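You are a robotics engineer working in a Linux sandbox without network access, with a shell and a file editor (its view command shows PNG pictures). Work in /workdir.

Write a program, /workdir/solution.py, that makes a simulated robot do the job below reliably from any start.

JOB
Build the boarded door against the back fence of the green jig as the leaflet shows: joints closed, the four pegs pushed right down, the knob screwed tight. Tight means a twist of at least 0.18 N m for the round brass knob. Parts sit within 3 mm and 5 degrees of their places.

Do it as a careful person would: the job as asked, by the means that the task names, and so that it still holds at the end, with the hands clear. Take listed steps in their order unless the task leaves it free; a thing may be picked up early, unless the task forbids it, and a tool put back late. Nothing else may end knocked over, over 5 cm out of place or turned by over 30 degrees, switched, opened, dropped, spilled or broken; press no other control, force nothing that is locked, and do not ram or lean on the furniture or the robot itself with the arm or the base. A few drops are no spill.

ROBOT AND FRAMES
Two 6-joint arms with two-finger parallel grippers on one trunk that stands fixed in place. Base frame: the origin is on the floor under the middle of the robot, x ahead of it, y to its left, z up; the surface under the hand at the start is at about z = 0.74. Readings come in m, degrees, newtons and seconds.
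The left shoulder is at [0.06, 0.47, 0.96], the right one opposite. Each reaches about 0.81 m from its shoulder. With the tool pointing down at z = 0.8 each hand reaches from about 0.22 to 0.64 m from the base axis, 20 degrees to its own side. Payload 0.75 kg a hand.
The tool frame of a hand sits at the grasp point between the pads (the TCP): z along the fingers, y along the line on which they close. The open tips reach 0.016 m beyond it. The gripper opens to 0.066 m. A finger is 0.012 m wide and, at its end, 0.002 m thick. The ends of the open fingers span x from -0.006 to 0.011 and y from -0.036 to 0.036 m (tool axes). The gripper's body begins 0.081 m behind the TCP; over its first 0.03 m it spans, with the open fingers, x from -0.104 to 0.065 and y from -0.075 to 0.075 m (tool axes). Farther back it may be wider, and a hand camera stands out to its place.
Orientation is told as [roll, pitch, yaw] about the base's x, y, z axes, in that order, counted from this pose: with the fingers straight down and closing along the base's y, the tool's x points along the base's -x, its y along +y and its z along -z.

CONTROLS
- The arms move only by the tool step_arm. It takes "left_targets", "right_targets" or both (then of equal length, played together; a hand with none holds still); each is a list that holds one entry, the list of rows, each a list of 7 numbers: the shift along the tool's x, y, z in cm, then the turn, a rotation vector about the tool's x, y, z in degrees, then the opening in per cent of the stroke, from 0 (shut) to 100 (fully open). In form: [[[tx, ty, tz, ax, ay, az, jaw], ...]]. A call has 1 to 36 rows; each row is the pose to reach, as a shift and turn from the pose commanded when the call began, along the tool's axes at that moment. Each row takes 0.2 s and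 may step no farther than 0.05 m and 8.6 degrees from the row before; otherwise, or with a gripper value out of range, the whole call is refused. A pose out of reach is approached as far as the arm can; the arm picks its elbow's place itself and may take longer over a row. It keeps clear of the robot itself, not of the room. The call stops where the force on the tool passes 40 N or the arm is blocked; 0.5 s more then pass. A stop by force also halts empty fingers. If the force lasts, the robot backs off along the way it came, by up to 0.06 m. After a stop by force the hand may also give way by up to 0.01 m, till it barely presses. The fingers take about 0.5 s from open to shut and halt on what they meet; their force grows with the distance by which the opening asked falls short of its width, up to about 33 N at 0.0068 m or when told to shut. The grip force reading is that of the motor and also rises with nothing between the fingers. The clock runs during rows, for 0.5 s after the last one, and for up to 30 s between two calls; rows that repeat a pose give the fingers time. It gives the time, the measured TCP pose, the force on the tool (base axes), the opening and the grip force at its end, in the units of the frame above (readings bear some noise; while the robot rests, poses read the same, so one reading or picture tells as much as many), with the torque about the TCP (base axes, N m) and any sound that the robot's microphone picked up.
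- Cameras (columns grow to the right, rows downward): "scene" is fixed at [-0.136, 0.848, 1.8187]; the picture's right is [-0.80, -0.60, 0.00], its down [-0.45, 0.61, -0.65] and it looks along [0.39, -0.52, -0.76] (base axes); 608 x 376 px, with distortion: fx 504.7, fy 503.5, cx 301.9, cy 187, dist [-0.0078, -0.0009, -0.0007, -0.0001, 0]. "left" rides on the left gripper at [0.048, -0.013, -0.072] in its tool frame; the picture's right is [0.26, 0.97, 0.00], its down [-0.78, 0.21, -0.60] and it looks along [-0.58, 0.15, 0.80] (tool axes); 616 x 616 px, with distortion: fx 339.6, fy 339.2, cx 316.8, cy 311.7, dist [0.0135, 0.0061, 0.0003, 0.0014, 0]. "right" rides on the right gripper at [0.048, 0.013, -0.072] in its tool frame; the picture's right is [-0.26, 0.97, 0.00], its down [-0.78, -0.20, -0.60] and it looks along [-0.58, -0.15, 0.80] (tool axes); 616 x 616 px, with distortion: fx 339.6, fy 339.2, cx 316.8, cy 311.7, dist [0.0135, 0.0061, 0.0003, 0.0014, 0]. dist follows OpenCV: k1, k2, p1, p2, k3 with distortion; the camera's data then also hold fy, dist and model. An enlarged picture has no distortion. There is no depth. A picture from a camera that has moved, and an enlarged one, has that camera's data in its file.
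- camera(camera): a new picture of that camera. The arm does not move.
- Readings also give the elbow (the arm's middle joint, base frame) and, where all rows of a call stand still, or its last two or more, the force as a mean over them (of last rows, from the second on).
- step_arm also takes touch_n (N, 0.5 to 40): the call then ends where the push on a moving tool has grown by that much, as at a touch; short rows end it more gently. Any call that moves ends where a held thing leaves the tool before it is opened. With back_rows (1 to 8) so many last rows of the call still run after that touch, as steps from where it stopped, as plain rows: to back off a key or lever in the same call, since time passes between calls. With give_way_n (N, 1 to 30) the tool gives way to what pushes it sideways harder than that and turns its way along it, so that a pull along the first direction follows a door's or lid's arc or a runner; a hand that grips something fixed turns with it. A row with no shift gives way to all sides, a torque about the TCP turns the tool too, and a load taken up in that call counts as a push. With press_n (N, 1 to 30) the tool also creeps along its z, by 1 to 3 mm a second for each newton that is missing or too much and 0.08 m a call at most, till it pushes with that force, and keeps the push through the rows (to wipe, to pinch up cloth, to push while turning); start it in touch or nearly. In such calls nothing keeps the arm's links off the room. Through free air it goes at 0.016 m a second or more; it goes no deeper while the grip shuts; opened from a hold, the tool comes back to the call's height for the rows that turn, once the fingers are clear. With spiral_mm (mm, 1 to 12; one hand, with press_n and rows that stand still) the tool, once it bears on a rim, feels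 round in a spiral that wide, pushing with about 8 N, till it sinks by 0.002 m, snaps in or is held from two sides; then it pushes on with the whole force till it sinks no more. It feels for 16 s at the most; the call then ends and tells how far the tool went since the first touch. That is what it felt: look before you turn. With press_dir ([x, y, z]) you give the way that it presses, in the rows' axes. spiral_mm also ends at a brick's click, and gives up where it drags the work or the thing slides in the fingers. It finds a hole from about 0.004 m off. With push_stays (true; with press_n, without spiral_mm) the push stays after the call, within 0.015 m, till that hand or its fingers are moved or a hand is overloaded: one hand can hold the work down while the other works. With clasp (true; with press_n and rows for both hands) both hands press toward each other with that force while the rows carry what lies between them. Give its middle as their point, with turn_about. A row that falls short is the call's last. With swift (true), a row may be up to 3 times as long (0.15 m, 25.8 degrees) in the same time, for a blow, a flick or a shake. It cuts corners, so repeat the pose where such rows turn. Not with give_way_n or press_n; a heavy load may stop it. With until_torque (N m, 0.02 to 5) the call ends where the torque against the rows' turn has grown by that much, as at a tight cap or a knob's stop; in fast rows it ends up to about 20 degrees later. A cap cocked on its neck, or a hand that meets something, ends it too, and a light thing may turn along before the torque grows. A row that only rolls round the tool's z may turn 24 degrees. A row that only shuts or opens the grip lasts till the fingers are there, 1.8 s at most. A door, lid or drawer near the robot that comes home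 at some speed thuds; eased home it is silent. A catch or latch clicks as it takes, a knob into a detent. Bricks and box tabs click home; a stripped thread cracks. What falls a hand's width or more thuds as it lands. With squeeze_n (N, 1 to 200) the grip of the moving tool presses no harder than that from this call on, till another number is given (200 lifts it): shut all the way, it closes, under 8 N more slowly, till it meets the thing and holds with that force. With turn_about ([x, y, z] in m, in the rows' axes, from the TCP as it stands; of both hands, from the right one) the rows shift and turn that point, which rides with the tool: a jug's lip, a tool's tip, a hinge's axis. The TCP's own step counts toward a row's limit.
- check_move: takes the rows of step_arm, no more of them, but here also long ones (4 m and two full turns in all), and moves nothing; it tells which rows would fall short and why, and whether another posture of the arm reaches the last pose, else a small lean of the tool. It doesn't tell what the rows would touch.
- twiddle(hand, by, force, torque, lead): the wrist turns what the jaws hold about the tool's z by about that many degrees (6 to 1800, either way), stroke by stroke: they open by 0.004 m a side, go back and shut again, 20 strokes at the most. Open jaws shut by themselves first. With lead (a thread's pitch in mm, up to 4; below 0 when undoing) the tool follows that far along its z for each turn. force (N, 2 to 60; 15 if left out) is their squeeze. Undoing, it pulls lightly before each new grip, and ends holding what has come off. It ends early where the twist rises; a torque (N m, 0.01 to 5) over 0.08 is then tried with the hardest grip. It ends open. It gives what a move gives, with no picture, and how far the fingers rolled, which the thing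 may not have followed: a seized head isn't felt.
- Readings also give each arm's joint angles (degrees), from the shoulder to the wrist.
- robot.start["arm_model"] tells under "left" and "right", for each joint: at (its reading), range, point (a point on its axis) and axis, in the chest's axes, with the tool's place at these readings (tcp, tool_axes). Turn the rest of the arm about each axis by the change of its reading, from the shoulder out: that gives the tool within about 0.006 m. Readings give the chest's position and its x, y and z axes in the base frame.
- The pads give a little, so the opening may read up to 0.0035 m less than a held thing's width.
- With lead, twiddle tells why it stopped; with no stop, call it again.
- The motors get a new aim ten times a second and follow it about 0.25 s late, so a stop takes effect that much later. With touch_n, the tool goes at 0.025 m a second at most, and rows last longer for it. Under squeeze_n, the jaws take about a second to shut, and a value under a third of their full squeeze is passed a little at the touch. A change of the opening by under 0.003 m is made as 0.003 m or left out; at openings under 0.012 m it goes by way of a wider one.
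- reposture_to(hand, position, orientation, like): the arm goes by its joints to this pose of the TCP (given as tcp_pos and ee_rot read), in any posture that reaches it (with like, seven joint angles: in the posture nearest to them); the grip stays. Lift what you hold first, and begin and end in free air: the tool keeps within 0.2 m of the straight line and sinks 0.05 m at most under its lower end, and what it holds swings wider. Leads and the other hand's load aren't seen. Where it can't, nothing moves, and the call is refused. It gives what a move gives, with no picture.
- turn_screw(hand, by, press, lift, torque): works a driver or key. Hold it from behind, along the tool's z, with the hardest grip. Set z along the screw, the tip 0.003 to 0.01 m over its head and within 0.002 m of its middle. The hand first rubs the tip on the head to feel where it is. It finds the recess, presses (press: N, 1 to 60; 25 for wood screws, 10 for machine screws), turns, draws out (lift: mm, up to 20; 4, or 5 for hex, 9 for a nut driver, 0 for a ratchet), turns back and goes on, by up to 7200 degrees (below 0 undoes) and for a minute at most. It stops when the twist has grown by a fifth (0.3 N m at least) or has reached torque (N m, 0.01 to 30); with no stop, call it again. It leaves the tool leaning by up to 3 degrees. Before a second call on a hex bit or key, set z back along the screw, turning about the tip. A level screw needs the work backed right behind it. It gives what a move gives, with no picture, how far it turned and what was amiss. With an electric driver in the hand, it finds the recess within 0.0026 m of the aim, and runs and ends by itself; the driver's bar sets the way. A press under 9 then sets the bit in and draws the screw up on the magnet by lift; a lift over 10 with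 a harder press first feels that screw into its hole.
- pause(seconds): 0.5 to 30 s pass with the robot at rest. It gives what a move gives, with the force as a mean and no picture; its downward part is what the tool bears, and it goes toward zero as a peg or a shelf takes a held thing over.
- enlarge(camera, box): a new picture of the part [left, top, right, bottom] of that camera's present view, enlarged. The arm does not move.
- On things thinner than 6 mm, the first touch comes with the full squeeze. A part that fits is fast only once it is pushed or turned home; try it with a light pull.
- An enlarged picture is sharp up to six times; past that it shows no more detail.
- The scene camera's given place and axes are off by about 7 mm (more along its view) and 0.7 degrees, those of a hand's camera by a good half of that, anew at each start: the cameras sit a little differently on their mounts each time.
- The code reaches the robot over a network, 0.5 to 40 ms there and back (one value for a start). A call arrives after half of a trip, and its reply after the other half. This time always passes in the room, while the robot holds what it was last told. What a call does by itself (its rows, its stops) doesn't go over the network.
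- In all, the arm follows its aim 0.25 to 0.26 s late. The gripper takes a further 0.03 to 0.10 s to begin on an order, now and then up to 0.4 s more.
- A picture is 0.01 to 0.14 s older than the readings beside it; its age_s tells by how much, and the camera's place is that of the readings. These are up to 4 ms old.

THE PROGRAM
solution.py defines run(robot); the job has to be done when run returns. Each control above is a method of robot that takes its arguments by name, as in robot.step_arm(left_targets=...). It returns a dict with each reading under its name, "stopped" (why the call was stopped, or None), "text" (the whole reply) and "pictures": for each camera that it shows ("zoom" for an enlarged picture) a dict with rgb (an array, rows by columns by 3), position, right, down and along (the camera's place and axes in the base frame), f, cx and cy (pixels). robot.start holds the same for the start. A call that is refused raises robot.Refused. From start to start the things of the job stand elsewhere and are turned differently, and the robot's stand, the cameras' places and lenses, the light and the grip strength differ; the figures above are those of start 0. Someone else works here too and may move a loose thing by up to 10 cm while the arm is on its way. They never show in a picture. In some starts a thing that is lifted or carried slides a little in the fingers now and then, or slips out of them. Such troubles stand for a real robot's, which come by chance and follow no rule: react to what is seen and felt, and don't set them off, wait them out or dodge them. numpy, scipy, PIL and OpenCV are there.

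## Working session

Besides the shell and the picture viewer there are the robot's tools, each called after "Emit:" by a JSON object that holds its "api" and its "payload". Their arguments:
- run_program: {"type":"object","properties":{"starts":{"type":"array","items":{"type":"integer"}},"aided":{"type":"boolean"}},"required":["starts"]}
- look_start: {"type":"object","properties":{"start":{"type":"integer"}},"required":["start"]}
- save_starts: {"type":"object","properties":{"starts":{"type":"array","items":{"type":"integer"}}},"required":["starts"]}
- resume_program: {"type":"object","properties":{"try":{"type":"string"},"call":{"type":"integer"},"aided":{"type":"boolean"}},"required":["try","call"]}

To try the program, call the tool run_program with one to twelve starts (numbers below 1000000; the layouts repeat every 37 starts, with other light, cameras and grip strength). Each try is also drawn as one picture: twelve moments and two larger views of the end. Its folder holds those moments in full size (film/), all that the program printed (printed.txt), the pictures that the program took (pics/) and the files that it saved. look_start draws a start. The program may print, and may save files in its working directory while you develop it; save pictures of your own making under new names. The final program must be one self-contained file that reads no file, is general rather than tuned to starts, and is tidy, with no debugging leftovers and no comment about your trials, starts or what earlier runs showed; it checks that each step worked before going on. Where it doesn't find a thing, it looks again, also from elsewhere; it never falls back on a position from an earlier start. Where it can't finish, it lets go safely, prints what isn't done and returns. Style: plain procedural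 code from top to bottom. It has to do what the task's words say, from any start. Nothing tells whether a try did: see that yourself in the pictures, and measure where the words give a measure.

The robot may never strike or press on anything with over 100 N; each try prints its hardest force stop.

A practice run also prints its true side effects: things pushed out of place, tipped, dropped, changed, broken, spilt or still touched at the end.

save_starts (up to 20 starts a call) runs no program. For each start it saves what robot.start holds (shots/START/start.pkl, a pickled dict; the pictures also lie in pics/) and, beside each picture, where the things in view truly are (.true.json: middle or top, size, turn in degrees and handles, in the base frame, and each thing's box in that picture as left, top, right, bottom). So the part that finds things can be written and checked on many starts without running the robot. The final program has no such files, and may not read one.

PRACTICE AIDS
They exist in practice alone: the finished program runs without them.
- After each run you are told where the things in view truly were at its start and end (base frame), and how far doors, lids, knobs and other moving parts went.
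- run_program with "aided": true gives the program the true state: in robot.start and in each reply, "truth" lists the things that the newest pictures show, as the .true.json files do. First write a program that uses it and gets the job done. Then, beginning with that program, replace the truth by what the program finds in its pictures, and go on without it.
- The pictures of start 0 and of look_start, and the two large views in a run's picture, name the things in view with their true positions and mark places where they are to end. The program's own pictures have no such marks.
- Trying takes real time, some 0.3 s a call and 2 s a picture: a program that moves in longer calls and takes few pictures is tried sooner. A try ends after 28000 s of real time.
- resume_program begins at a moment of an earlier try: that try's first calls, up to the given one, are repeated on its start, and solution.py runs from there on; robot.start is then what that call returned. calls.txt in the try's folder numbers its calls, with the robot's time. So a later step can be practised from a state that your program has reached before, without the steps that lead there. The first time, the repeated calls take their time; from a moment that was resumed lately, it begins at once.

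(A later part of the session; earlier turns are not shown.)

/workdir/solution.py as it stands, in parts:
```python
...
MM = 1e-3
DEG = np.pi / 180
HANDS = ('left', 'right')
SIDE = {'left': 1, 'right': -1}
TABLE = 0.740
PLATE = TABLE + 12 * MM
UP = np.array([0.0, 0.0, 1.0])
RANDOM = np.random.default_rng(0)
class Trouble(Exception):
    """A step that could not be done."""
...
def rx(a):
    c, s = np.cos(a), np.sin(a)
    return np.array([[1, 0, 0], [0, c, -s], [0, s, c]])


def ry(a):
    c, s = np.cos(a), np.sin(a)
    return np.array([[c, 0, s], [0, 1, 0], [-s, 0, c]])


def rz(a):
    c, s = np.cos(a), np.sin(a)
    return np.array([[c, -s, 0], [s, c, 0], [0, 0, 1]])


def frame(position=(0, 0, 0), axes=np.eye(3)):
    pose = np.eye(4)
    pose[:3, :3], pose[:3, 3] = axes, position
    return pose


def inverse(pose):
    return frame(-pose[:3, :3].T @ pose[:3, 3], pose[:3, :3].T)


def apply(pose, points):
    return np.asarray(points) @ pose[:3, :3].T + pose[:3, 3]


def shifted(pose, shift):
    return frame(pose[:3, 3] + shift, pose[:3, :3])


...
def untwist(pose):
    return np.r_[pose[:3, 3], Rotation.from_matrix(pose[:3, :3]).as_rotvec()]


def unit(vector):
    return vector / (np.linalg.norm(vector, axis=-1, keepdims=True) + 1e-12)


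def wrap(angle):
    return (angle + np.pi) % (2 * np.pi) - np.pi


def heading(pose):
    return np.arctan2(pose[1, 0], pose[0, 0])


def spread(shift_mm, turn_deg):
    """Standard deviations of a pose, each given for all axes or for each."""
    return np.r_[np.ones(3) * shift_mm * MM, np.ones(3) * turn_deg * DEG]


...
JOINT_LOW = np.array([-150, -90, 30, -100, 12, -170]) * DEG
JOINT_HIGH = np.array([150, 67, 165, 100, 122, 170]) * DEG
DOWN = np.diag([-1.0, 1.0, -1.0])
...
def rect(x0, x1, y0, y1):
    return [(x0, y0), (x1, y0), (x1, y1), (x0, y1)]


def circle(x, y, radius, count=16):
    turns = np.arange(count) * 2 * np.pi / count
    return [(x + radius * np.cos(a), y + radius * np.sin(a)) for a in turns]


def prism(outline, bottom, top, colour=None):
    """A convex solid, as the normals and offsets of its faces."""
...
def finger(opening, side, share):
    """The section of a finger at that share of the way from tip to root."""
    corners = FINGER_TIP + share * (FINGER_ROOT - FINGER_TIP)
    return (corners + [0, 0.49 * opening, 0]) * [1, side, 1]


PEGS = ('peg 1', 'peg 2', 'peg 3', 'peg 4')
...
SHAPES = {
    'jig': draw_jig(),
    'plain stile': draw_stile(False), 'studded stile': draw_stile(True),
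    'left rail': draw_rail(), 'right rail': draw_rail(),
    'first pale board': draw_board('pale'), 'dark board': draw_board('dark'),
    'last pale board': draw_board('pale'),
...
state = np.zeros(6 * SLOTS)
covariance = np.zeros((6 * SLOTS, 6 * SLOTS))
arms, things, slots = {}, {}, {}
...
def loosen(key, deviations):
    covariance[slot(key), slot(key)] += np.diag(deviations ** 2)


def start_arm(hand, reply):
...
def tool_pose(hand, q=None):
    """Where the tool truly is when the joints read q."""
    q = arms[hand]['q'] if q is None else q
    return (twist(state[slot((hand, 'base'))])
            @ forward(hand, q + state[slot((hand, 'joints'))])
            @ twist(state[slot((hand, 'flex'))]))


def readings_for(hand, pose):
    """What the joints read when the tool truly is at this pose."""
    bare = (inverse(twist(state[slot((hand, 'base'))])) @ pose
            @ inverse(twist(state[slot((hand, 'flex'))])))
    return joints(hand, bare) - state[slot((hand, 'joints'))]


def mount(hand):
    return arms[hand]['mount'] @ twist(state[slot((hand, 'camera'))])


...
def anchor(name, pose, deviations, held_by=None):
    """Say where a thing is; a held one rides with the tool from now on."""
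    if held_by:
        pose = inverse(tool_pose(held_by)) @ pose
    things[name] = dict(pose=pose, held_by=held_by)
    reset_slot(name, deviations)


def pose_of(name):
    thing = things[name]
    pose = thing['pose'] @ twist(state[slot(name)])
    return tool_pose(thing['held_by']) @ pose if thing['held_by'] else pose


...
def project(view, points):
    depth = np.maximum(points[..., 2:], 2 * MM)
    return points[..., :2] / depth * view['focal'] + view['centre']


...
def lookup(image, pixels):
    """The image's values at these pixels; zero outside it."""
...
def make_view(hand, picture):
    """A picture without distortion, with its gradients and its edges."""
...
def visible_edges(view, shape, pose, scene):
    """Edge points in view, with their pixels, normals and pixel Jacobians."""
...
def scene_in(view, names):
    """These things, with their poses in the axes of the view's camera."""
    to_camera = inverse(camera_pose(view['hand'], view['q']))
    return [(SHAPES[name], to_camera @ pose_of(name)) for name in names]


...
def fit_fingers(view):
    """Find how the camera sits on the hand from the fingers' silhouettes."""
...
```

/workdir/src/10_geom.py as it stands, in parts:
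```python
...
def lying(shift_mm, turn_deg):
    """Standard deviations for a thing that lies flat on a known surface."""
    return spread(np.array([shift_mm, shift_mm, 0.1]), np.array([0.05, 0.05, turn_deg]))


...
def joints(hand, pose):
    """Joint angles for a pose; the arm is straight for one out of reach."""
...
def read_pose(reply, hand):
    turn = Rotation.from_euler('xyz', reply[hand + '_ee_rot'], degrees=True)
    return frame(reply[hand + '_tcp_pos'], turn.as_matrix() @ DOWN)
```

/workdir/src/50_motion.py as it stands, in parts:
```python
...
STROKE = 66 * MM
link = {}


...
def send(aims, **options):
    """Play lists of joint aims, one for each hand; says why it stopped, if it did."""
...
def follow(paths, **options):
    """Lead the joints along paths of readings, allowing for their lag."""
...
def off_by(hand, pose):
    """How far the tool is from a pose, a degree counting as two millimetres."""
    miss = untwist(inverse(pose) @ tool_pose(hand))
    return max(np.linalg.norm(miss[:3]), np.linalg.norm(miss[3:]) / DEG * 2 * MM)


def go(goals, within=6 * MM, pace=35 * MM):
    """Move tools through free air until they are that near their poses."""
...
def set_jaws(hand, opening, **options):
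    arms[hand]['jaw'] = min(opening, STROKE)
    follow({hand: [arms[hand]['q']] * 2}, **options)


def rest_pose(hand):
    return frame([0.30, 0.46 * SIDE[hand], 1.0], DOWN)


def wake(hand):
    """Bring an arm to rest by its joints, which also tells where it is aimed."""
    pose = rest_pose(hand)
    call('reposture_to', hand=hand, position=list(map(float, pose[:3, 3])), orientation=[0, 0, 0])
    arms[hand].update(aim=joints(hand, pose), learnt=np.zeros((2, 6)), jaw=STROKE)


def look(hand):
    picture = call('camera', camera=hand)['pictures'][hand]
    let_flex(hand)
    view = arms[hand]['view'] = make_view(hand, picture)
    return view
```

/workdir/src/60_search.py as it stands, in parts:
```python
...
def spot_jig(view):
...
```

```bash
cd /workdir; cat > src/55_plan.py <<'EOF'
# ------------------------------------------------------------------ planning

TIP = np.array([3.5, 0, 16]) * MM
BODY = MM * np.array(
    [(x, y, z) for x in np.linspace(-104, 65, 9) for y in np.linspace(-75, 75, 7) for z in (-81, -135)]
    + [(x, y, -64) for x in (35, 55, 72) for y in (-35, 0, 35)])
LEAFLET = dict(normals=np.array([(-0.94, 0, 0.33), (0, 1, 0), (0, -1, 0), (0, 0, 1)]),
               offsets=np.array([-56, 235, 280, 260]) * MM)
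PLATFORM = prism(rect(-500, 190, -900, 900), 0, 835)
TABLE_TOP = dict(normals=UP[None], offsets=np.array([TABLE]))


def tool_at(tip, yaw, lean, roll=0.0):
    """The tool's pose with the middle of its fingertips at that point."""
    axes = rz(yaw) @ rx(roll) @ ry(lean) @ DOWN
    return frame(tip - axes @ TIP, axes)


def random_axes(most_tilt):
    bearing, yaw = RANDOM.uniform(-np.pi, np.pi, 2)
    return rz(bearing) @ ry(most_tilt * RANDOM.random() ** 0.7) @ rz(yaw) @ DOWN


def finger_points(opening, shares=(0, 0.1, 0.2, 0.3, 0.4, 0.55, 0.75, 1, 1.3, 1.7)):
    return np.vstack([finger(opening, side, share) for share in shares for side in (-1, 1)])


def obstacles(ignore=()):
    """The faces of all that stands about, and where each solid's faces begin."""
    solids = [(TABLE_TOP, frame()), (PLATFORM, frame())]
    if 'jig' in things:
        solids.append((LEAFLET, pose_of('jig')))
    solids += [(solid, pose_of(name)) for name in things for solid in SHAPES[name]['solids']
               if name not in ignore and not things[name]['held_by']]
    normals = [solid['normals'] @ pose[:3, :3].T for solid, pose in solids]
    offsets = [solid['offsets'] + n @ pose[:3, 3] for (solid, pose), n in zip(solids, normals)]
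    return np.vstack(normals), np.concatenate(offsets), np.cumsum([0] + [*map(len, offsets)])[:-1]


def gaps(points, world):
    """How far each point is from the nearest obstacle."""
    normals, offsets, firsts = world
    return np.maximum.reduceat(points @ normals.T - offsets, firsts, axis=1).min(1)


def strain(hand, pose):
    """A cost that grows toward the ends of the joints' ranges."""
    q = readings_for(hand, pose)
    room = np.minimum(q - JOINT_LOW, JOINT_HIGH - q)
    return np.exp(-room / (9 * DEG)).sum() if room.min() > 0 else np.inf


def trouble_at(hand, pose, opening, world, room=2 * MM):
    """The cost of a pose: the arm's strain and the hand's lack of room."""
    cost = strain(hand, pose)
    if cost < np.inf:
        fingers = gaps(apply(pose, finger_points(opening)), world).min()
        body = gaps(apply(pose, BODY), world).min()
        cost += 0.4 * max(0, room - fingers) / MM + 0.15 * max(0, 15 * MM + room - body) / MM
    return cost


def cheapest(options, what):
    """The option with the least cost, which comes first in each."""
    best = min(options, key=lambda option: option[0], default=[np.inf])
    if best[0] > 20:
        raise Trouble('no way to ' + what)
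    return best[1:]


def distance_to(hand, pose):
    return np.abs(readings_for(hand, pose) - arms[hand]['q']) @ [1, 1, 1, 0.5, 0.5, 0.3]


def raised(pose, height):
    return shifted(pose, height * UP)


def travel(hand, goal, within=4 * MM, height=TABLE + 0.09):
    """Take the tool over the things to a pose, with the other arm at rest."""
    other = HANDS[hand == 'left']
    if off_by(other, rest_pose(other)) > 0.08:
        go_over(other, rest_pose(other), 0.05, TABLE + 0.09)
    go_over(hand, goal, within, height)


def go_over(hand, goal, within, height):
    if off_by(hand, goal) > 0.02:
        start = tool_pose(hand)
        if start[2, 3] < height - 5 * MM:
            go({hand: raised(start, height - start[2, 3])}, 1)
        if goal[2, 3] < height - 5 * MM:
            go({hand: raised(goal, height - goal[2, 3])}, 1)
    go({hand: goal}, within)


def viewpoint(hands, points, distance, steep, bearing):
    """A hand and a pose from which its camera shows these points well."""
    world, middle, options = obstacles(), points.mean(0), []
    for hand in hands:
        arm, eye = arms[hand], mount(hand)
        for _ in range(700):
            axes = random_axes(50 * DEG)
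            ray = axes @ eye[:3, :3] @ unit(np.r_[RANDOM.normal([0, 0.15], 0.15), 1])
            pose = frame(middle - distance * RANDOM.uniform(0.9, 1.2) * ray - axes @ eye[:3, 3], axes)
            cost = trouble_at(hand, pose, STROKE, world, 25 * MM)
            if cost == np.inf:
                continue
            seen = apply(inverse(pose @ eye), points)
            cost += 5 * (1 - lookup(arm['window']['clear'], project(arm['window'], seen)).mean())
            cost += ((np.arcsin(-ray[2]) - steep) / (22 * DEG)) ** 2 + 0.25 * distance_to(hand, pose)
            cost += sum(0.8 * np.exp(-(np.linalg.norm(view['camera'][:3, 3] - (pose @ eye)[:3, 3])
                                       / (0.4 * distance)) ** 2) for view in recent[-3:])
            if bearing is not None:
                cost += 2 * (1 + np.cos(np.arctan2(ray[1], ray[0]) - bearing))
            options.append((cost, hand, pose))
    return cheapest(options, 'look there')


def look_at(points, distance, steep=70 * DEG, bearing=None, hands=HANDS):
    """A picture of these points, from that far, that steeply and from that side."""
    hand, pose = viewpoint(hands, np.array(points), distance, steep, bearing)
    travel(hand, pose, 0.02)
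    set_jaws(hand, STROKE)
    return look(hand)


def corners_of(*names):
    return np.vstack([apply(pose_of(name), solid['corners'])
                      for name in names for solid in SHAPES[name]['solids']])


EOF
python3 - <<'EOF'
import re
p='/workdir/src/50_motion.py'; s=open(p).read()
s=s.replace('''link = {}
''','''link, recent = {}, []
''')
s=s.replace('''    arms[hand]['jaw'] = min(opening, STROKE)
    follow({hand: [arms[hand]['q']] * 2}, **options)
''','''    if abs(opening - arms[hand]['jaw']) > 0.5 * MM:
        arms[hand]['jaw'] = opening
        send({hand: [arms[hand]['aim']] * 2}, **options)
''')
s=s.replace('''    view = arms[hand]['view'] = make_view(hand, picture)
    return view
''','''    view = make_view(hand, picture)
    if view['opening'] > 60 * MM:
        fit_fingers(view)
        arms[hand]['window'] = {key: view[key] for key in ('clear', 'focal', 'centre')}
    recent[:] = recent[-15:] + [view]
    return view
''')
open(p,'w').write(s)
EOF
cat > src/70_bars.py <<'EOF'
# ----------------------------------------------------------- picking things up

def in_jig(x, y, z=0.0, yaw=0.0):
    """A pose given in millimetres and degrees in the jig's axes."""
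    return pose_of('jig') @ frame(np.array([x, y, z]) * MM, rz(yaw * DEG))


def jig_place(name, point=(0, 0, 0)):
    """Where a point of a thing is, in millimetres in the jig's axes."""
    return apply(inverse(pose_of('jig')) @ pose_of(name), np.array(point) * MM) / MM


def plan_grip(name, grips, routes, hands=HANDS):
    """The hand, grip and opening that suit the thing's place and one of the routes."""
    world, pose, options = obstacles([name]), pose_of(name), []
    for hand in hands:
        for cost, grip, openings in grips:
            if strain(hand, pose @ grip) == np.inf:
                continue
            here, opening = min((trouble_at(hand, pose @ grip, opening, world) + extra, opening)
                                for extra, opening in openings)
            there, route = min((sum(trouble_at(hand, place @ grip, openings[-1][1], world)
                                    for place in route), i) for i, route in enumerate(routes))
            options.append((cost + here + there, hand, grip, opening, route))
    return cheapest(options, 'take the ' + name)


def bar_grips(name):
    """Grips across a bar: along it, leaning along it, and either way round."""
    best = 0
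    if 'rail' in name:
        best = 25 * SIDE[name.split()[0]]
    openings = [(0, 58 * MM), (0.2, 53 * MM), (0.6, 49 * MM), (1.2, 46 * MM)]
    return [(((along - best) / 35) ** 2 + (lean / 35) ** 2,
             tool_at(np.array([along, 0, 6.5 + abs(lean) / 20]) * MM, yaw, lean * DEG), openings)
            for along in range(-45, 46, 15) for lean in range(-35, 36, 7) for yaw in (0, np.pi)]


def close_on(hand, name, width):
    """Shut the jaws on a thing; says whether they stopped at its width."""
    set_jaws(hand, 0)
    call('pause', seconds=0.5)
    if not -4.5 * MM < arms[hand]['opening'] - width < 2 * MM:
        return False
    pose = inverse(tool_pose(hand)) @ pose_of(name)
    pose[1, 3] -= apply(pose, SHAPES[name]['size'][2] / 2 * UP)[1]
    anchor(name, tool_pose(hand) @ pose, spread(1.2, 1.5), hand)
    return True


def let_go(hand, name, opening, doubt):
    pose = pose_of(name)
    set_jaws(hand, opening)
    anchor(name, pose, doubt)


def lay_flat(name, height, doubt):
    pose = pose_of(name)
    anchor(name, frame([*pose[:2, 3], height], rz(heading(pose))), doubt)


# ------------------------------------------------------------------- the bars
# For each: its place and yaw in the jig, the x at which it is put down and the
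# x to which the hand slides it before the fingertips push it home.

BARS = {
    'plain stile': dict(x=-20, y=0, yaws=[90], down=-168, free=-90),
    'left rail': dict(x=-100, y=110, yaws=[180], down=-165, free=-134),
    'right rail': dict(x=-100, y=-110, yaws=[0], down=-165, free=-134),
    'first pale board': dict(x=-60, y=0, yaws=[90, -90], down=-217, free=-140),
    'dark board': dict(x=-100, y=0, yaws=[90, -90], down=-217, free=-140),
    'last pale board': dict(x=-140, y=0, yaws=[90, -90], down=-217, free=-160),
    'studded stile': dict(x=-180, y=0, yaws=[-90], down=-217, free=-198),
}


def built_before(name):
    return list(BARS)[:list(BARS).index(name)]


def lane(name):
    """The y in the jig at which a bar meets those that are already there."""
    if name == 'plain stile':
        return 0.0
    if 'rail' in name:
        return BARS[name]['y'] + jig_place('plain stile')[1]
    return (jig_place('left rail', (60, 0, 0))[1] + jig_place('right rail', (-60, 0, 0))[1]) / 2


def take_bar(name):
    bar = BARS[name]
    routes = [[in_jig(bar[stop], lane(name), 0, yaw) for stop in ('down', 'free')] for yaw in bar['yaws']]
    hand, grip, opening, route = plan_grip(name, bar_grips(name), routes)
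    travel(hand, raised(pose_of(name) @ grip, 45 * MM))
    set_jaws(hand, opening)
    view = look(hand)
    loosen(name, lying(1.5, 1))
    track(view, [other for other in things if other != name])
    if not track(view, [name]):
        raise Trouble('the %s is not there' % name)
    go({hand: raised(pose_of(name) @ grip, 20 * MM)}, 1.2 * MM)
    go({hand: pose_of(name) @ grip}, 2 * MM, 12 * MM)
    if not close_on(hand, name, 40 * MM):
        raise Trouble('missed the ' + name)
    return hand, bar['yaws'][route]


def holding_at(hand, name, place):
    """The tool's pose that brings a held thing to that place."""
    return place @ inverse(pose_of(name)) @ tool_pose(hand)


def slide_bar(hand, name, yaw):
    bar, fixed = BARS[name], ['jig'] + built_before(name)

    def at(x, aside=0.0, z=0.0):
        return holding_at(hand, name, in_jig(x, lane(name) + aside, z, yaw))

    travel(hand, at(bar['down'], z=12), 2 * MM)
    view = look(hand)
    track(view, fixed)
    track(view, [name])
    go({hand: at(bar['down'], z=4)}, 1.2 * MM)
    glide({hand: at(bar['down'], z=-2.5)}, 4 * MM)
    view = look(hand)
    track(view, fixed + [name])
    glide({hand: at(bar['free'], z=-2)}, 5 * MM)
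    let_go(hand, name, 47 * MM, lying(1.5, 1))
    lay_flat(name, PLATE, lying(1.5, 1))
    go({hand: raised(tool_pose(hand), 35 * MM)}, 1)


def push(name, start, end, top, extra):
    """Push a bar with shut fingertips at a point of its near face, in jig millimetres."""
    world, options = obstacles([name]), []
    forward_way = pose_of('jig')[:3, 0]
    points = finger_points(0, np.linspace(0, 0.8, 17))
    for hand in HANDS:
        for _ in range(300):
            axes = random_axes(42 * DEG)
            tips = points @ axes.T
            lift = 4.5 * MM - tips[:, 2].min()
            nose = (tips[tips[:, 2] + lift < top * MM] @ forward_way).max()
            poses = [frame(in_jig(x, start[1])[:3, 3] + lift * UP - nose * forward_way, axes)
                     for x in (start[0] - 8, end + extra)]
            cost = trouble_at(hand, poses[0], 0, world) + strain(hand, poses[1])
            cost += 2 * (axes[:, 1] @ forward_way) ** 2 + ((axes[:, 2] @ forward_way - 0.3) / 0.4) ** 2
            cost += 2 * axes[1, 2] ** 2 + 0.3 * distance_to(hand, poses[0])
            options.append((cost, hand, *poses))
    hand, behind, home = cheapest(options, 'push the ' + name)
    travel(hand, raised(behind, 25 * MM))
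    set_jaws(hand, 0)
    go({hand: behind}, 2 * MM, 12 * MM)
    glide({hand: home}, 8 * MM)
    short = (home[:3, 3] - tool_pose(hand)[:3, 3]) @ forward_way / MM
    note('push', hand, 'short', short - extra, arms[hand]['force'], (tool_pose(hand)[:3, 3] - home[:3, 3]) / MM)
    go({hand: shifted(tool_pose(hand), -8 * MM * forward_way)}, 1)
    go({hand: raised(tool_pose(hand), 30 * MM)}, 1)
    return short - extra


def push_bar(name):
    bar = BARS[name]
    half, top = (90, 13) if 'rail' in name else (20, SHAPES[name]['size'][2] / MM)
    x, y, _ = jig_place(name)
    short = push(name, (x - half, y), bar['x'] - half, top, 8)
    yaw = min(bar['yaws'], key=lambda yaw: abs(wrap(heading(pose_of(name)) - yaw * DEG)))
    anchor(name, in_jig(bar['x'] - max(0, short), lane(name), 0, yaw), lying(2, 1))
    for other in built_before(name):
        loosen(other, lying(0.5, 0.3))
    view = look_at(corners_of(name, *built_before(name)), 0.26)
    track(view, ['jig'] + built_before(name) + [name])


EOF
cat > src/65_survey.py <<'EOF'
def survey():
    """Find the jig, and see the table on both sides of it."""
    for hand in HANDS:
        side = SIDE[hand]
        travel(hand, frame([0.38, 0.12 * side, 1.0], rz(-15 * DEG * side) @ ry(20 * DEG) @ DOWN), 0.02)
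        view = look(hand)
        if 'jig' not in things:
            spot_jig(view)
        else:
            track(view, ['jig'])
        jig = corners_of('jig')
        for steep in (55, 75):
            track(look_at(jig, 0.3, steep * DEG, hands=[hand]), ['jig'])
        for x, y in ((-130, 230), (40, 270), (-130, 400)):
            patch = [in_jig(x + dx, side * y + dy)[:3, 3] for dx in (-130, 0, 130) for dy in (-130, 0, 130)]
            track(look_at(patch, 0.33, hands=[hand]), ['jig'])


EOF
cat > dev/wrap.py <<'EOF'

# ======================= development wrapper =======================
import pickle, time, os
np.set_printoptions(precision=1, suppress=True, linewidth=200)
DEV = dict(calls=0, pics=0, t=0, truth={})
def ab(n): return ''.join(w[0] for w in n.split())
def note(*a):
    print('  ', *[('%.1f' % x if isinstance(x, float) else x) for x in a])
def trace(*a):
    with open('trace.txt', 'a') as f: print('c%d t%.0f' % (DEV['calls'], DEV['t']), *[('%.1f' % x if isinstance(x, float) else x) for x in a], file=f)
_call = call
def call(control, **k):
    r = _call(control, **k); DEV['calls'] += 1; DEV['t'] = r.get('t', 0)
    if control == 'camera':
        DEV['pic'] = r['pictures'][k['camera']]
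        for t in r.get('truth') or []: DEV['truth'][len(DEV['truth'])] = t
        DEV['seen'] = r.get('truth')
    if r.get('stopped'): trace('STOP', r['stopped']); note('STOP', r['stopped'][:90])
    for l in r['text'].split('\n'):
        if 'sound' in l.lower() or 'heard' in l.lower(): trace(l)
    DEV['reply'] = r
    return r
def snapshot():
    return dict(state=state.copy(), covariance=covariance.copy(), arms=arms, things=things, slots=slots, rnd=RANDOM.bit_generator.state, calls=DEV['calls'], memory=globals().get('memory'))
def restore(d):
    state[:] = d['state']; covariance[:] = d['covariance']; RANDOM.bit_generator.state = d['rnd']
    for a, b in ((arms, 'arms'), (things, 'things'), (slots, 'slots')): a.clear(); a.update(d[b])
    if d.get('memory') is not None: memory.clear(); memory.update(d['memory'])
    DEV['calls'] = d['calls']
def checkpoint(tag):
    d = snapshot(); d['recent'] = [dict(camera=v['camera']) for v in recent[-3:]]
    pickle.dump(d, open('cp_%s.pkl' % tag.replace(' ', '_'), 'wb')); print('[%s c%d t%.0f]' % (tag, DEV['calls'], DEV['t']))
def overlay(view, scale=1.3):
    im = cv2.resize(view['rgb'].clip(0, 255).astype(np.uint8), None, fx=scale, fy=scale, interpolation=cv2.INTER_CUBIC)
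    sc = scene_in(view, things)
    for s, C in sc:
        for u, v in (visible_edges(view, s, C, sc)[1] + .5) * scale - .5: cv2.circle(im, (int(u * 16), int(v * 16)), 10, (255, 0, 255), -1, cv2.LINE_AA, 4)
    return np.ascontiguousarray(im[::-1, ::-1, ::-1])
_look = look
def look(hand):
    v = _look(hand); DEV['pics'] += 1; v['n'] = DEV['calls']
    d = snapshot(); d['arms'] = {h: {k: x for k, x in a.items() if k != 'window'} for h, a in arms.items()}
    d['covariance'] = d['covariance'].astype(np.float64)
    pickle.dump(dict(d, hand=hand, pic=DEV['pic'], seen=DEV['seen']), open('look%04d.pkl' % v['n'], 'wb'))
    return v
_measure = measure
def measure(view, names):
    f = _measure(view, names); trace('  v%d' % view.get('n', 0), ' '.join('%s:%.2f' % (ab(n), x) for n, x in zip(names, f['found'])), '/%.0f' % f['surprise']); return f
_track = track
def track(view, *a, **k):
    r = _track(view, *a, **k); cv2.imwrite('o%04d.jpg' % view.get('n', 0), overlay(view)); return r
_glide = glide
def glide(goals, *a, **k):
    r = _glide(goals, *a, **k)
    for h, T in goals.items(): trace('glide', h, T[:3, 3] / MM, 'miss', (tool_pose(h)[:3, 3] - T[:3, 3]) / MM, np.linalg.norm(untwist(inverse(T) @ tool_pose(h))[3:]) / DEG, 'F', arms[h]['force'], 'o', arms[h]['opening'] / MM)
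    return r
def truth_poses(truth):
    out={}; pegs=list(PEGS); jy = pose_of('jig')[1, 3]
    for t in truth:
        c=np.array(t['centre']); y=t['yaw']*DEG; n=t['name']; p=np.r_[c[:2],t['foot_top_z'][0]]
        if n=='plain stile': out[n]=frame(p,rz(y+np.pi))
        elif n=='studded stile': out[n]=frame(p,rz(y))
        elif n=='door rail': out['left rail' if c[1]>jy else 'right rail']=frame(p,rz(y-np.pi/2))
        elif n=='dark door board': out['dark board']=frame(p,rz(y))
        elif n=='pale door board': out['first pale board' if c[1]>jy else 'last pale board']=frame(p,rz(y))
        elif n in('peg block','knob block'): out[n]=frame(p,rz(y))
        elif n=='walnut peg' and t['tilt']==0: out[pegs.pop(0)]=frame(p)
        elif n=='brass knob rose' and 'rose' in SHAPES: out['rose']=frame(p)
        elif n=='round brass knob' and 'knob' in SHAPES: out['knob']=frame(p)
    return out
def seen_truth(): return list({(t['name'], tuple(t['centre'])): t for t in DEV['truth'].values()}.values())
def report(names):
    note(' '.join('%s(%.1f,%.1f,%.1f)' % (ab(n), *jig_place(n)[:2], wrap(heading(pose_of(n)) - heading(pose_of('jig'))) / DEG) for n in names))
def resume(robot, path):
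    link['robot'] = robot; d = pickle.load(open('/workdir/runs/' + path, 'rb')); restore(d); recent[:] = d['recent']
EOF
cat > dev/x2.py <<'EOF'
def run(robot):
    link['robot'] = robot
    for h in HANDS: start_arm(h, robot.start)
    for h in HANDS: wake(h)
    survey()
    for n, T in truth_poses(seen_truth()).items(): anchor(n, T, lying(1.5, 1))
    for v in recent: track(v, [n for n in things if n not in PEGS and n != 'jig'])
    checkpoint('survey')
    for name in BARS:
        hand, yaw = take_bar(name)
        slide_bar(hand, name, yaw); checkpoint(name + ' slid')
        push_bar(name); report(built_before(name) + [name])
        checkpoint(name)
EOF
cat > mk <<'EOF'
#!/bin/sh
cd /workdir; cat src/*.py dev/wrap.py dev/$1.py > solution.py; python3 -m py_compile solution.py
EOF
chmod +x mk; ./mk x2; head -20 runs/007_start1/calls.txt | cut -c1-150
```

```text
1 2.1 s reposture_to
2 3.4 s reposture_to
3 6.6 s step_arm
4 7.5 s step_arm
5 8.4 s step_arm
6 10.0 s step_arm
7 10.9 s step_arm
8 11.8 s step_arm
9 12.8 s step_arm
10 13.5 s step_arm
11 14.8 s step_arm
12 15.8 s step_arm
13 16.7 s step_arm
14 17.7 s step_arm
15 18.6 s step_arm
16 20.1 s step_arm
17 21.1 s step_arm
18 22.0 s step_arm
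19 22.9 s step_arm
20 24.3 s step_arm
```

Emit:
{"api": "run_program", "payload": {"starts": [0], "aided": true}}

```text
start 0: the program crashed; ended at 7 s after 4 calls; force stops 0; side effects: none; picture: runs/008_start0/film.png
truly, at the start (base frame, m): plain stile middle [0.47, 0.273, 0.75], turned 2.0 degrees; studded stile middle [0.416, -0.109, 0.758], turned 3.0 degrees; door rail middle [0.427, 0.367, 0.75], turned -85.0 degrees; door rail middle [0.439, -0.198, 0.75], turned -76.0 degrees; pale door board middle [0.45, 0.437, 0.748], turned -2.0 degrees; dark door board middle [0.456, 0.523, 0.748], turned 10.0 degrees; pale door board middle [0.461, -0.344, 0.748], turned 129.0 degrees; walnut peg middle [0.635, 0.482, 0.764], turned -92.0 degrees; walnut peg middle [0.634, 0.448, 0.764], turned -92.0 degrees; walnut peg middle [0.633, 0.414, 0.764], turned -92.0 degrees; walnut peg middle [0.632, 0.38, 0.764], turned -92.0 degrees; brass knob rose middle [0.677, -0.125, 0.768], turned -101.0 degrees; round brass knob middle [0.665, -0.183, 0.781], turned -101.0 degrees; knob block middle [0.671, -0.154, 0.755], turned -101.0 degrees
truly, at the end (base frame, m): plain stile middle [0.47, 0.273, 0.75], turned 2.0 degrees; studded stile middle [0.416, -0.109, 0.758], turned 3.0 degrees; door rail middle [0.427, 0.367, 0.75], turned -85.0 degrees; door rail middle [0.439, -0.198, 0.75], turned -76.0 degrees; pale door board middle [0.45, 0.437, 0.748], turned -2.0 degrees; dark door board middle [0.456, 0.523, 0.748], turned 10.0 degrees; pale door board middle [0.461, -0.344, 0.748], turned 129.0 degrees; walnut peg middle [0.635, 0.482, 0.764], turned -92.0 degrees; walnut peg middle [0.634, 0.448, 0.764], turned -92.0 degrees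; walnut peg middle [0.633, 0.414, 0.764], turned -92.0 degrees; walnut peg middle [0.632, 0.38, 0.764], turned -92.0 degrees; brass knob rose middle [0.677, -0.125, 0.768], turned -101.0 degrees; round brass knob middle [0.665, -0.183, 0.781], turned -101.0 degrees; short lattice strip middle [0.465, -0.614, 0.758], turned 0.0 degrees; short lattice strip middle [0.465, -0.648, 0.758], turned 0.0 degrees; strip rack middle [0.465, -0.665, 0.747], turned -90.0 degrees
Traceback (most recent call last):
  File "solution.py", line 1355, in run
    survey()
    ~~~~~~^^
  File "solution.py", line 1089, in survey
    view = look(hand)
  File "solution.py", line 1316, in look
    v = _look(hand); DEV['pics'] += 1; v['n'] = DEV['calls']
  File "solution.py", line 821, in look
    picture = call('camera', camera=hand)['pictures'][hand]
              ~~~~^^^^^^^^^^^^^^^^^^^^^^^
  File "solution.py", line 1288, in call
    r = _call(control, **k); DEV['calls'] += 1; DEV['t'] = r.get('t', 0)
  File "solution.py", line 696, in call
    arms[hand].update(q=joints(hand, read_pose(reply, hand)),
                                     ~~~~~~~~~^^^^^^^^^^^^^
  File "solution.py", line 136, in read_pose
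    turn = Rotation.from_euler('xyz', reply[hand + '_ee_rot'], degrees=True)
                                      ~~~~~^^^^^^^^^^^^^^^^^^
KeyError: 'left_ee_rot'
```

```bash
cd /workdir; python3 - <<'EOF'
p='/workdir/src/50_motion.py'; s=open(p).read()
s=s.replace('''    for hand in HANDS:
        arms[hand].update(q=joints(hand, read_pose(reply, hand)),
                          opening=reply[hand + '_opening'],
                          force=np.array(reply[hand + '_contact_force']),
                          moment=np.array(reply[hand + '_moment']))
''','''    for hand in HANDS:
        if hand + '_ee_rot' in reply:
            arms[hand].update(q=joints(hand, read_pose(reply, hand)),
                              opening=reply[hand + '_opening'],
                              force=np.array(reply[hand + '_contact_force']),
                              moment=np.array(reply[hand + '_moment']))
''')
open(p,'w').write(s)
p='/workdir/dev/wrap.py'; s=open(p).read()
s=s.replace("DEV['t'] = r.get('t', 0)","DEV['t'] = r.get('t', DEV['t'])")
open(p,'w').write(s)
EOF
./mk x2
```

```text
(no output)
```

Emit:
{"api": "run_program", "payload": {"starts": [0], "aided": true}}

```text
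start 0: the program ran to its end; ended at 581 s after 331 calls; force stops 2, the hardest at 45 N; side effects: none; picture: runs/009_start0/film.png
truly, at the start (base frame, m): plain stile middle [0.47, 0.273, 0.75], turned 2.0 degrees; studded stile middle [0.416, -0.109, 0.758], turned 3.0 degrees; door rail middle [0.427, 0.367, 0.75], turned -85.0 degrees; door rail middle [0.439, -0.198, 0.75], turned -76.0 degrees; pale door board middle [0.45, 0.437, 0.748], turned -2.0 degrees; dark door board middle [0.456, 0.523, 0.748], turned 10.0 degrees; pale door board middle [0.461, -0.344, 0.748], turned 129.0 degrees; walnut peg middle [0.635, 0.482, 0.764], turned -92.0 degrees; walnut peg middle [0.634, 0.448, 0.764], turned -92.0 degrees; walnut peg middle [0.633, 0.414, 0.764], turned -92.0 degrees; walnut peg middle [0.632, 0.38, 0.764], turned -92.0 degrees; brass knob rose middle [0.677, -0.125, 0.768], turned -101.0 degrees; round brass knob middle [0.665, -0.183, 0.781], turned -101.0 degrees; knob block middle [0.671, -0.154, 0.755], turned -101.0 degrees
truly, at the end (base frame, m): plain stile middle [0.575, 0.074, 0.762], turned -90.0 degrees; studded stile middle [0.38, 0.062, 0.778], turned -97.0 degrees; door rail middle [0.495, 0.185, 0.762], turned -90.0 degrees; door rail middle [0.492, -0.025, 0.769], turned 112.0 degrees; pale door board middle [0.468, 0.028, 0.76], turned 39.0 degrees; dark door board middle [0.54, 0.083, 0.781], turned -53.0 degrees; pale door board middle [0.477, 0.088, 0.773], turned 132.0 degrees; walnut peg middle [0.635, 0.482, 0.764], turned -92.0 degrees; walnut peg middle [0.634, 0.448, 0.764], turned -92.0 degrees; walnut peg middle [0.633, 0.414, 0.764], turned -92.0 degrees; walnut peg middle [0.632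, 0.38, 0.764], turned -92.0 degrees; brass knob rose middle [0.677, -0.125, 0.768], turned -101.0 degrees; round brass knob middle [0.665, -0.183, 0.781], turned -101.0 degrees; short lattice strip middle [0.465, -0.614, 0.758], turned 0.0 degrees; short lattice strip middle [0.465, -0.648, 0.758], turned 0.0 degrees; strip rack middle [0.465, -0.665, 0.747], turned -90.0 degrees
[survey c34 t75]
[plain stile slid c58 t121]
   push left short 7.0 [-12.3   7.    3.7] [-15.  -11.7  -3.4]
   ps(-25.8,-0.1,92.3)
[plain stile c70 t145]
[left rail slid c94 t178]
   push left short -3.2 [-7.6  5.8  5.1] [-4.8 -1.1 -0.8]
   ps(-25.8,-0.2,92.4) lr(-96.0,108.4,-179.5)
[left rail c107 t200]
[right rail slid c127 t238]
   push right short 26.3 [-19.  -10.2   5.7] [-34.3  17.6  -1.9]
   ps(-25.8,-0.2,92.4) lr(-95.8,108.3,-179.5) rr(-126.2,-110.1,0.0)
[right rail c142 t267]
[first pale board slid c168 t306]
   STOP stopped in row 13 (left hand): the force on the tool passed its limit at 45 N (the reading
   push left short 64.2 [ 3.4 -4.6  3. ] [-72.2  -4.8  -3. ]
   ps(-25.8,-0.2,92.4) lr(-96.0,108.4,-179.4) rr(-126.3,-110.2,-0.0) fpb(-124.2,-1.2,90.0)
[first pale board c183 t335]
[dark board slid c217 t387]
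   push left short 4.6 [-17.6  14.6   9.4] [-12.6  -1.7  -1.9]
   ps(-25.7,-0.2,92.4) lr(-96.2,108.3,-179.4) rr(-125.8,-110.3,0.1) fpb(-123.9,-1.4,90.1) db(-98.3,-1.3,-85.4)
[dark board c233 t415]
[last pale board slid c262 t462]
   push left short -0.1 [-6.9  4.6  1.9] [-7.9 -5.9  1.3]
   ps(-25.7,-0.2,92.4) lr(-96.2,108.5,179.8) rr(-125.7,-110.4,0.1) fpb(-123.8,-1.4,90.1) db(-98.3,-1.3,-85.4) lpb(-140.0,-1.4,90.0)
[last pale board c276 t490]
[studded stile slid c312 t547]
   STOP stopped in row 10 (left hand): the force on the tool passed its limit at 40 N (the reading
   push left short 26.4 [ 1.6 -2.3 -1.2] [-34.4 -10.9  -0.2]
   ps(-25.7,-0.2,92.4) lr(-95.4,109.5,180.0) rr(-125.7,-110.3,0.1) fpb(-123.8,-1.3,90.1) db(-98.2,-1.3,-85.4) lpb(-140.0,-1.3,90.0) ss(-206.4,-0.8,-90.0)
[studded stile c331 t581]
```

```bash
cd /workdir; sed -n 1,100p runs/009_start0/trace.txt | cut -c1-170; ls runs/009_start0 | tr '\n' ' ' | cut -c1-1500
```

```text
c3 t7 glide left [ 380.  120. 1000.] miss [ 0.1  1.6 -0.2] 0.3 F [-7.8  7.4 -2.4] o 66.1
c4 t7   v4 j:0.79 /3
c5 t12 glide left [415.8 147.6 921.9] miss [-0.4 -0.3 -1.1] 0.4 F [ 5.4 -7.6 -0.5] o 66.1
c6 t12   v6 j:0.76 /1
c9 t22 glide left [561.1  88.2 956.4] miss [-0.3 -0.   2.6] 0.4 F [ 6.2 -4.3 -1.2] o 66.1
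c10 t22   v10 j:0.70 /6
c12 t28 glide left [ 438.2  340.2 1009.8] miss [-0.9  1.3 -2. ] 0.6 F [ 7.5 -2.   1.8] o 66.1
c13 t28   v13 j:0.80 /2
c15 t34 glide left [588.5 446.5 973.4] miss [ 3.9 -2.   2.8] 0.8 F [-4.6  0.2  0.7] o 66.1
c16 t34   v16 j:0.75 /3
c17 t37 glide left [ 391.   517.6 1015.6] miss [-0.8 -1.5 -1. ] 0.4 F [ 5.1 -0.8  0.4] o 66.1
c18 t37   v18 j:0.79 /4
c19 t42 glide left [ 300.  460. 1000.] miss [ 0.2 -0.2  0.7] 0.4 F [ 4.2 -1.1  0.9] o 66.1
c20 t46 glide right [ 380. -120. 1000.] miss [ 0.5 -1.1  0.1] 0.4 F [-6.5 -7.1 -2.3] o 66.1
c21 t46   v21 j:0.77 /1
c22 t49 glide right [432.9  26.  967. ] miss [ 0.5 -0.1 -3.3] 0.4 F [-0.7 -1.7  1.2] o 66.1
c23 t49   v23 j:0.75 /1
c24 t53 glide right [468.1  22.8 937.5] miss [0.5 0.7 2.2] 0.4 F [-1.7 -1.6  2.4] o 66.1
c25 t53   v25 j:0.66 /2
c26 t56 glide right [ 543.9 -171.2  986.1] miss [-2.2 -0.2 -1.8] 0.5 F [ 3.2  0.9 -0.9] o 66.1
c27 t56   v27 j:0.72 /5
c31 t71 glide right [ 630.4 -278.6 1028.8] miss [-0.   0.6  3.6] 0.5 F [ 5.5  3.3 -1.8] o 66.1
c32 t71   v32 j:0.77 /2
c33 t75 glide right [ 455.2 -430.  1038.2] miss [0.4 0.7 3. ] 0.5 F [5.1 1.6 1.4] o 66.1
c34 t75   v34 j:0.86 /2
c34 t75   v4 ps:0.79 ss:0.83 lr:0.78 fpb:0.93 kb:0.87 /4
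c34 t75   v6 ps:0.89 ss:0.71 lr:0.83 kb:0.93 pb:0.93 /6
c34 t75   v10 ps:0.89 ss:0.87 lr:0.79 rr:0.78 lpb:0.95 kb:0.96 pb:0.48 /18
c34 t75   v10 ps:0.89 ss:0.87 lr:0.79 rr:0.78 lpb:0.90 kb:0.96 /17
c34 t75   v13 ps:0.73 lr:0.96 fpb:0.65 db:0.99 pb:0.94 /21
c34 t75   v16 ps:0.97 fpb:0.76 db:0.94 pb:0.65 /12
c34 t75   v18 ps:0.96 lr:0.91 fpb:0.59 db:0.96 pb:0.91 /4
c34 t75   v18 ps:0.95 lr:0.90 db:0.96 pb:0.91 /4
c34 t75   v21 ss:0.93 rr:0.79 lpb:0.78 kb:0.88 /5
c34 t75   v23 ps:0.93 ss:0.87 rr:0.61 kb:0.81 pb:0.98 /11
c34 t75   v25 ps:0.96 ss:0.76 lr:0.73 rr:0.70 kb:0.95 pb:0.84 /6
c34 t75   v27 ss:0.71 rr:0.89 lpb:0.91 kb:0.81 /25
c34 t75   v32 ps:0.00 ss:0.82 rr:0.65 lpb:0.89 kb:0.97 /4
c34 t75   v32 ss:0.82 rr:0.65 lpb:0.89 kb:0.97 /4
c34 t75   v34 ss:0.99 rr:0.65 lpb:0.64 kb:0.78 /1
c37 t88 glide right [ 300. -460. 1000.] miss [-0.7  0.6  0.5] 0.3 F [3.6 0.4 1.1] o 66.1
c38 t91 glide left [469.6 273.  830. ] miss [0.3 0.9 0.2] 0.3 F [-4.8  3.4  1.3] o 66.1
c39 t93 glide left [469.6 273.  808.5] miss [-0.9  0.1 -1.2] 0.2 F [-0.6  0.   1.8] o 66.1
c41 t94   v41 j:0.46 lr:0.66 fpb:1.00 p4:0.98 pb:0.97 /7
c41 t94   v41 lr:0.66 fpb:1.00 p4:0.98 pb:0.97 /9
c41 t94   v41 ps:0.99 /1
c42 t96 glide left [470.8 273.  783.5] miss [ 1.1 -0.5  0.4] 0.2 F [-5.3  3.1  1.6] o 58.0
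c43 t97 glide left [470.8 273.  783.5] miss [-0.5 -0.5 -0.3] 0.1 F [ 3.8 -3.2 -3.2] o 58.0
c44 t98 glide left [470.8 273.  763.5] miss [ 1.4 -0.6  1.1] 0.4 F [-0.8 -0.6  2.1] o 58.0
c47 t103 glide left [472.3 272.8 830. ] miss [-1.2  1.4 -2.8] 0.7 F [-0.6 -0.4 -5.1] o 39.4
c48 t107 glide left [424.1  74.  830. ] miss [-1.2  1.5 -2.7] 0.4 F [-4.   5.4  1.1] o 39.4
c49 t109 glide left [424.1  74.  788.5] miss [ 0.2  1.1 -2. ] 0.5 F [-0.3 -0.9  1. ] o 39.4
c50 t110 glide left [424.1  74.  788.5] miss [-1.1  0.2 -1.4] 0.1 F [ 4.4 -5.4 -4.5] o 39.4
c51 t110   v51 j:0.70 /3
c51 t110   v51 ps:0.91 /1
c52 t111 glide left [423.7  74.6 780.1] miss [ 0.3 -0.1  0.8] 0.3 F [ 0.1 -1.   0.5] o 39.4
c53 t112 glide left [423.7  74.6 773.6] miss [-0.  -0.5  1.7] 0.2 F [-4.9  4.6  1.2] o 39.4
c54 t112   v54 j:0.61 ps:0.94 /6
c56 t118 glide left [501.7  74.8 774. ] miss [-2.2 -3.1  1.7] 0.6 F [-8.9  6.   2.9] o 39.4
c58 t121 glide left [501.7  73.7 810.4] miss [ 3.3 -2.7  6.3] 0.8 F [ 6.7 -5.7 -2.5] o 47.3
c59 t123 glide left [505.1  71.  830. ] miss [-1.   0.2 -1. ] 0.4 F [ 0.2 -1.3 -3.7] o 47.3
c60 t127 glide left [464.6  71.9 830. ] miss [ 0.1 -0.2  2.7] 0.2 F [ 6.4 -6.7 -2.6] o 47.3
c61 t129 glide left [464.6  71.9 799.5] miss [-0.5 -0.3  0.4] 0.3 F [ 0.8 -0.1  1.7] o 47.3
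c63 t132 glide left [464.6  71.9 774.5] miss [ 0.4 -1.2  1. ] 0.3 F [-1.   1.1  2.3] o 0.0
c64 t136 glide left [552.8  72.1 774.4] miss [-15.  -11.7  -3.4] 1.4 F [-12.3   7.    3.7] o 0.0
c65 t137 glide left [529.8  60.3 771. ] miss [ 0.1 -0.4  0.4] 0.2 F [ 8.4 -7.2 -3.6] o 0.0
c66 t138 glide left [529.9  60.  801.4] miss [-0.3  0.5 -1.4] 0.4 F [ 0.  -0.7 -2.8] o 0.0
c67 t140 glide left [529.6  60.4 830. ] miss [-1.2  0.1 -1.3] 0.2 F [ 0.3 -0.3 -3.3] o 0.0
c68 t144 glide left [499.6  50.  971.6] miss [ 0.2 -0.1  2.8] 0.3 F [ 5.5 -4.2  0.2] o 0.0
c70 t145   v70 j:0.75 ps:0.80 /8
c71 t149 glide left [402.7 364.9 830. ] miss [ 0.2 -0.3 -0. ] 0.3 F [ 1.3 -0.9  2. ] o 65.8
c72 t151 glide left [402.7 364.9 807.3] miss [ 0.4 -0.4  0.5] 0.3 F [ 0.  -0.6  3. ] o 65.8
c74 t152   v74 fpb:0.81 db:0.94 p1:1.00 p2:1.00 p3:1.00 p4:1.00 pb:0.87 /7
c74 t152   v74 lr:0.87 /0
c75 t154 glide left [402.8 364.3 782.3] miss [-0.4 -0.4 -0.1] 0.4 F [ 1.2 -1.1  1.6] o 57.7
c76 t155 glide left [402.8 364.3 762.3] miss [-2.8  0.7 -0.6] 0.5 F [-2.  -0.4  2. ] o 57.7
c77 t156 glide left [402.8 364.3 762.3] miss [ 2.1 -0.4  0.7] 0.3 F [-2.2  1.2  0.6] o 57.7
c78 t158 glide left [402.8 364.3 762.3] miss [ 0.8  0.  -0.6] 0.4 F [ 1.8 -1.9 -1. ] o 57.7
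c81 t162 glide left [403.2 364.5 830. ] miss [-0.6  0.  -2.2] 0.2 F [ 0.2 -0.3 -4.4] o 39.1
c82 t164 glide left [402.4 184.7 830. ] miss [-0.8  0.1 -0.3] 0.3 F [-4.3  4.4  0.3] o 39.1
c83 t166 glide left [402.4 184.7 785.5] miss [ 0.  -0.1 -0.3] 0.1 F [ 0.7 -0.5  1. ] o 39.1
c84 t166   v84 j:0.48 ps:0.68 /10
c84 t166   v84 ps:0.75 /3
c84 t166   v84 lr:0.70 /0
c85 t168 glide left [402.9 184.4 778. ] miss [ 0.7 -0.1  1. ] 0.3 F [0.7 0.  1. ] o 39.1
c86 t168 glide left [402.9 184.4 778. ] miss [-0.2  0.4 -1.3] 0.4 F [-5.3  4.   0.8] o 39.1
c87 t169 glide left [402.9 184.4 778. ] miss [ 0.   0.1 -1.3] 0.2 F [ 6.6 -4.4 -4.1] o 39.1
c88 t170 glide left [402.9 184.4 778. ] miss [ 0.6  0.  -1.3] 0.1 F [ 5.1 -4.2 -3.7] o 39.1
c89 t171 glide left [402.9 184.4 778. ] miss [-0.4  0.6 -0.7] 0.2 F [ 2.3 -2.1 -4.4] o 39.1
c90 t173 glide left [402.9 184.4 771.5] miss [0.3 0.7 2.7] 0.2 F [-4.1  4.2  4.8] o 39.1
c91 t173   v91 j:0.55 ps:0.62 lr:0.66 /11
c91 t173   v91 ps:0.59 lr:0.66 /9
c91 t173   v91 lr:0.66 /1
c92 t175 glide left [433.9 184.5 772. ] miss [-0.6 -1.2  2.1] 0.1 F [-5.5  3.8  4.5] o 39.1
c94 t178 glide left [436.  183.5 808.5] miss [ 0.3 -0.1  0.5] 0.3 F [ 0.3  0.9 -4.1] o 47.3
c95 t180 glide left [436.3 183.5 830. ] miss [-0.6  0.3 -0. ] 0.2 F [ 1.2 -0.7 -3.4] o 47.3
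c96 t182 glide left [352.2 183.3 830. ] miss [ 0.6 -0.8  2. ] 0.6 F [ 3.3 -4.  -3. ] o 47.3
c97 t184 glide left [352.2 183.3 799.2] miss [-0.5 -0.5  1.1] 0.3 F [ 0.6 -0.3  1.8] o 47.3
c99 t187 glide left [352.2 183.3 774.2] miss [-0.2  1.2  0. ] 0.2 F [-2.4  2.6  1.4] o 0.0
c100 t189 glide left [402.9 183.4 774.1] miss [-4.8 -1.1 -0.8] 0.4 F [-7.6  5.8  5.1] o 0.0
calls.txt cp_dark_board.pkl cp_dark_board_slid.pkl cp_first_pale_board.pkl cp_first_pale_board_slid.pkl cp_last_pale_board.pkl cp_last_pale_board_slid.pkl cp_left_rail.pkl cp_left_rail_slid.pkl cp_plain_stile.pkl cp_plain_stile_slid.pkl cp_right_rail.pkl cp_right_rail_slid.pkl cp_studded_stile.pkl cp_studded_stile_slid.pkl cp_survey.pkl film film.png look0004.pkl look0006.pkl look0010.pkl look0013.pkl look0016.pkl look0018.pkl look0021.pkl look0023.pkl look0025.pkl look0027.pkl look0032.pkl look0034.pkl look0041.pkl look0051.pkl look0054.pkl look0070.pkl look0074.pkl look0084.pkl look0091.pkl look0107.pkl look0112.pkl look0121.pkl look0124.pkl look0142.pkl look0146.pkl look0155.pkl look0165.pkl look0183.pkl look0188.pkl look0203.pkl look0213.pkl look0233.pkl look0239.pkl look0249.pkl look0259.pkl look0276.pkl look0282.pkl look0299.pkl look0309.pkl look0331.pkl o0004.jpg o0006.jpg o0010.jpg o0013.jpg o0016.jpg o0018.jpg o0021.jpg o0023.jpg o0025.jpg o0027.jpg o0032.jpg o0034.jpg o0041.jpg o0051.jpg o0054.jpg o0070.jpg o0074.jpg o0084.jpg o0091.jpg o0107.jpg o0112.jpg o0121.jpg o0124.jpg o0142.jpg o0146.jpg o0155.jpg o0165.jpg o0183.jpg o0188.jpg o0203.jpg o0213.jpg o0233.jpg o0239.jpg o0249.jpg o0259.jpg o0276.jpg o0282.jpg o0299.jpg o0309.jpg o0331.jpg pics printed.txt solution.py trace.txt 
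```

```bash
cd /workdir; cat > sh.py <<'EOF'
import sys,cv2,numpy as np,glob
d=glob.glob('/workdir/runs/%s_*'%sys.argv[1])[0] if '_' not in sys.argv[1] else '/workdir/runs/'+sys.argv[1]
ims=[]
for a in sys.argv[2:]:
    if a[0]=='r':
        import pickle; im=pickle.load(open('%s/look%04d.pkl'%(d,int(a[1:])),'rb'))['pic']['rgb'][::-1,::-1,::-1]; im=cv2.resize(im,(801,801),interpolation=cv2.INTER_CUBIC)
    else: im=cv2.imread('%s/o%04d.jpg'%(d,int(a)))
    cv2.putText(im,a,(5,25),0,.8,(0,255,255),2); ims.append(im)
n=len(ims); cols=n if n<=3 else (2 if n==4 else 3 if n<=6 else 4); s=min(801,1600//cols)
ims=[cv2.resize(i,(s,s),interpolation=cv2.INTER_AREA) for i in ims]; ims+=[np.zeros_like(ims[0])]*(-n%cols)
cv2.imwrite('/tmp/s.png',np.vstack([np.hstack(ims[i:i+cols]) for i in range(0,len(ims),cols)]))
EOF
python3 sh.py 009 54 70 91 142
```

```text
(no output)
```

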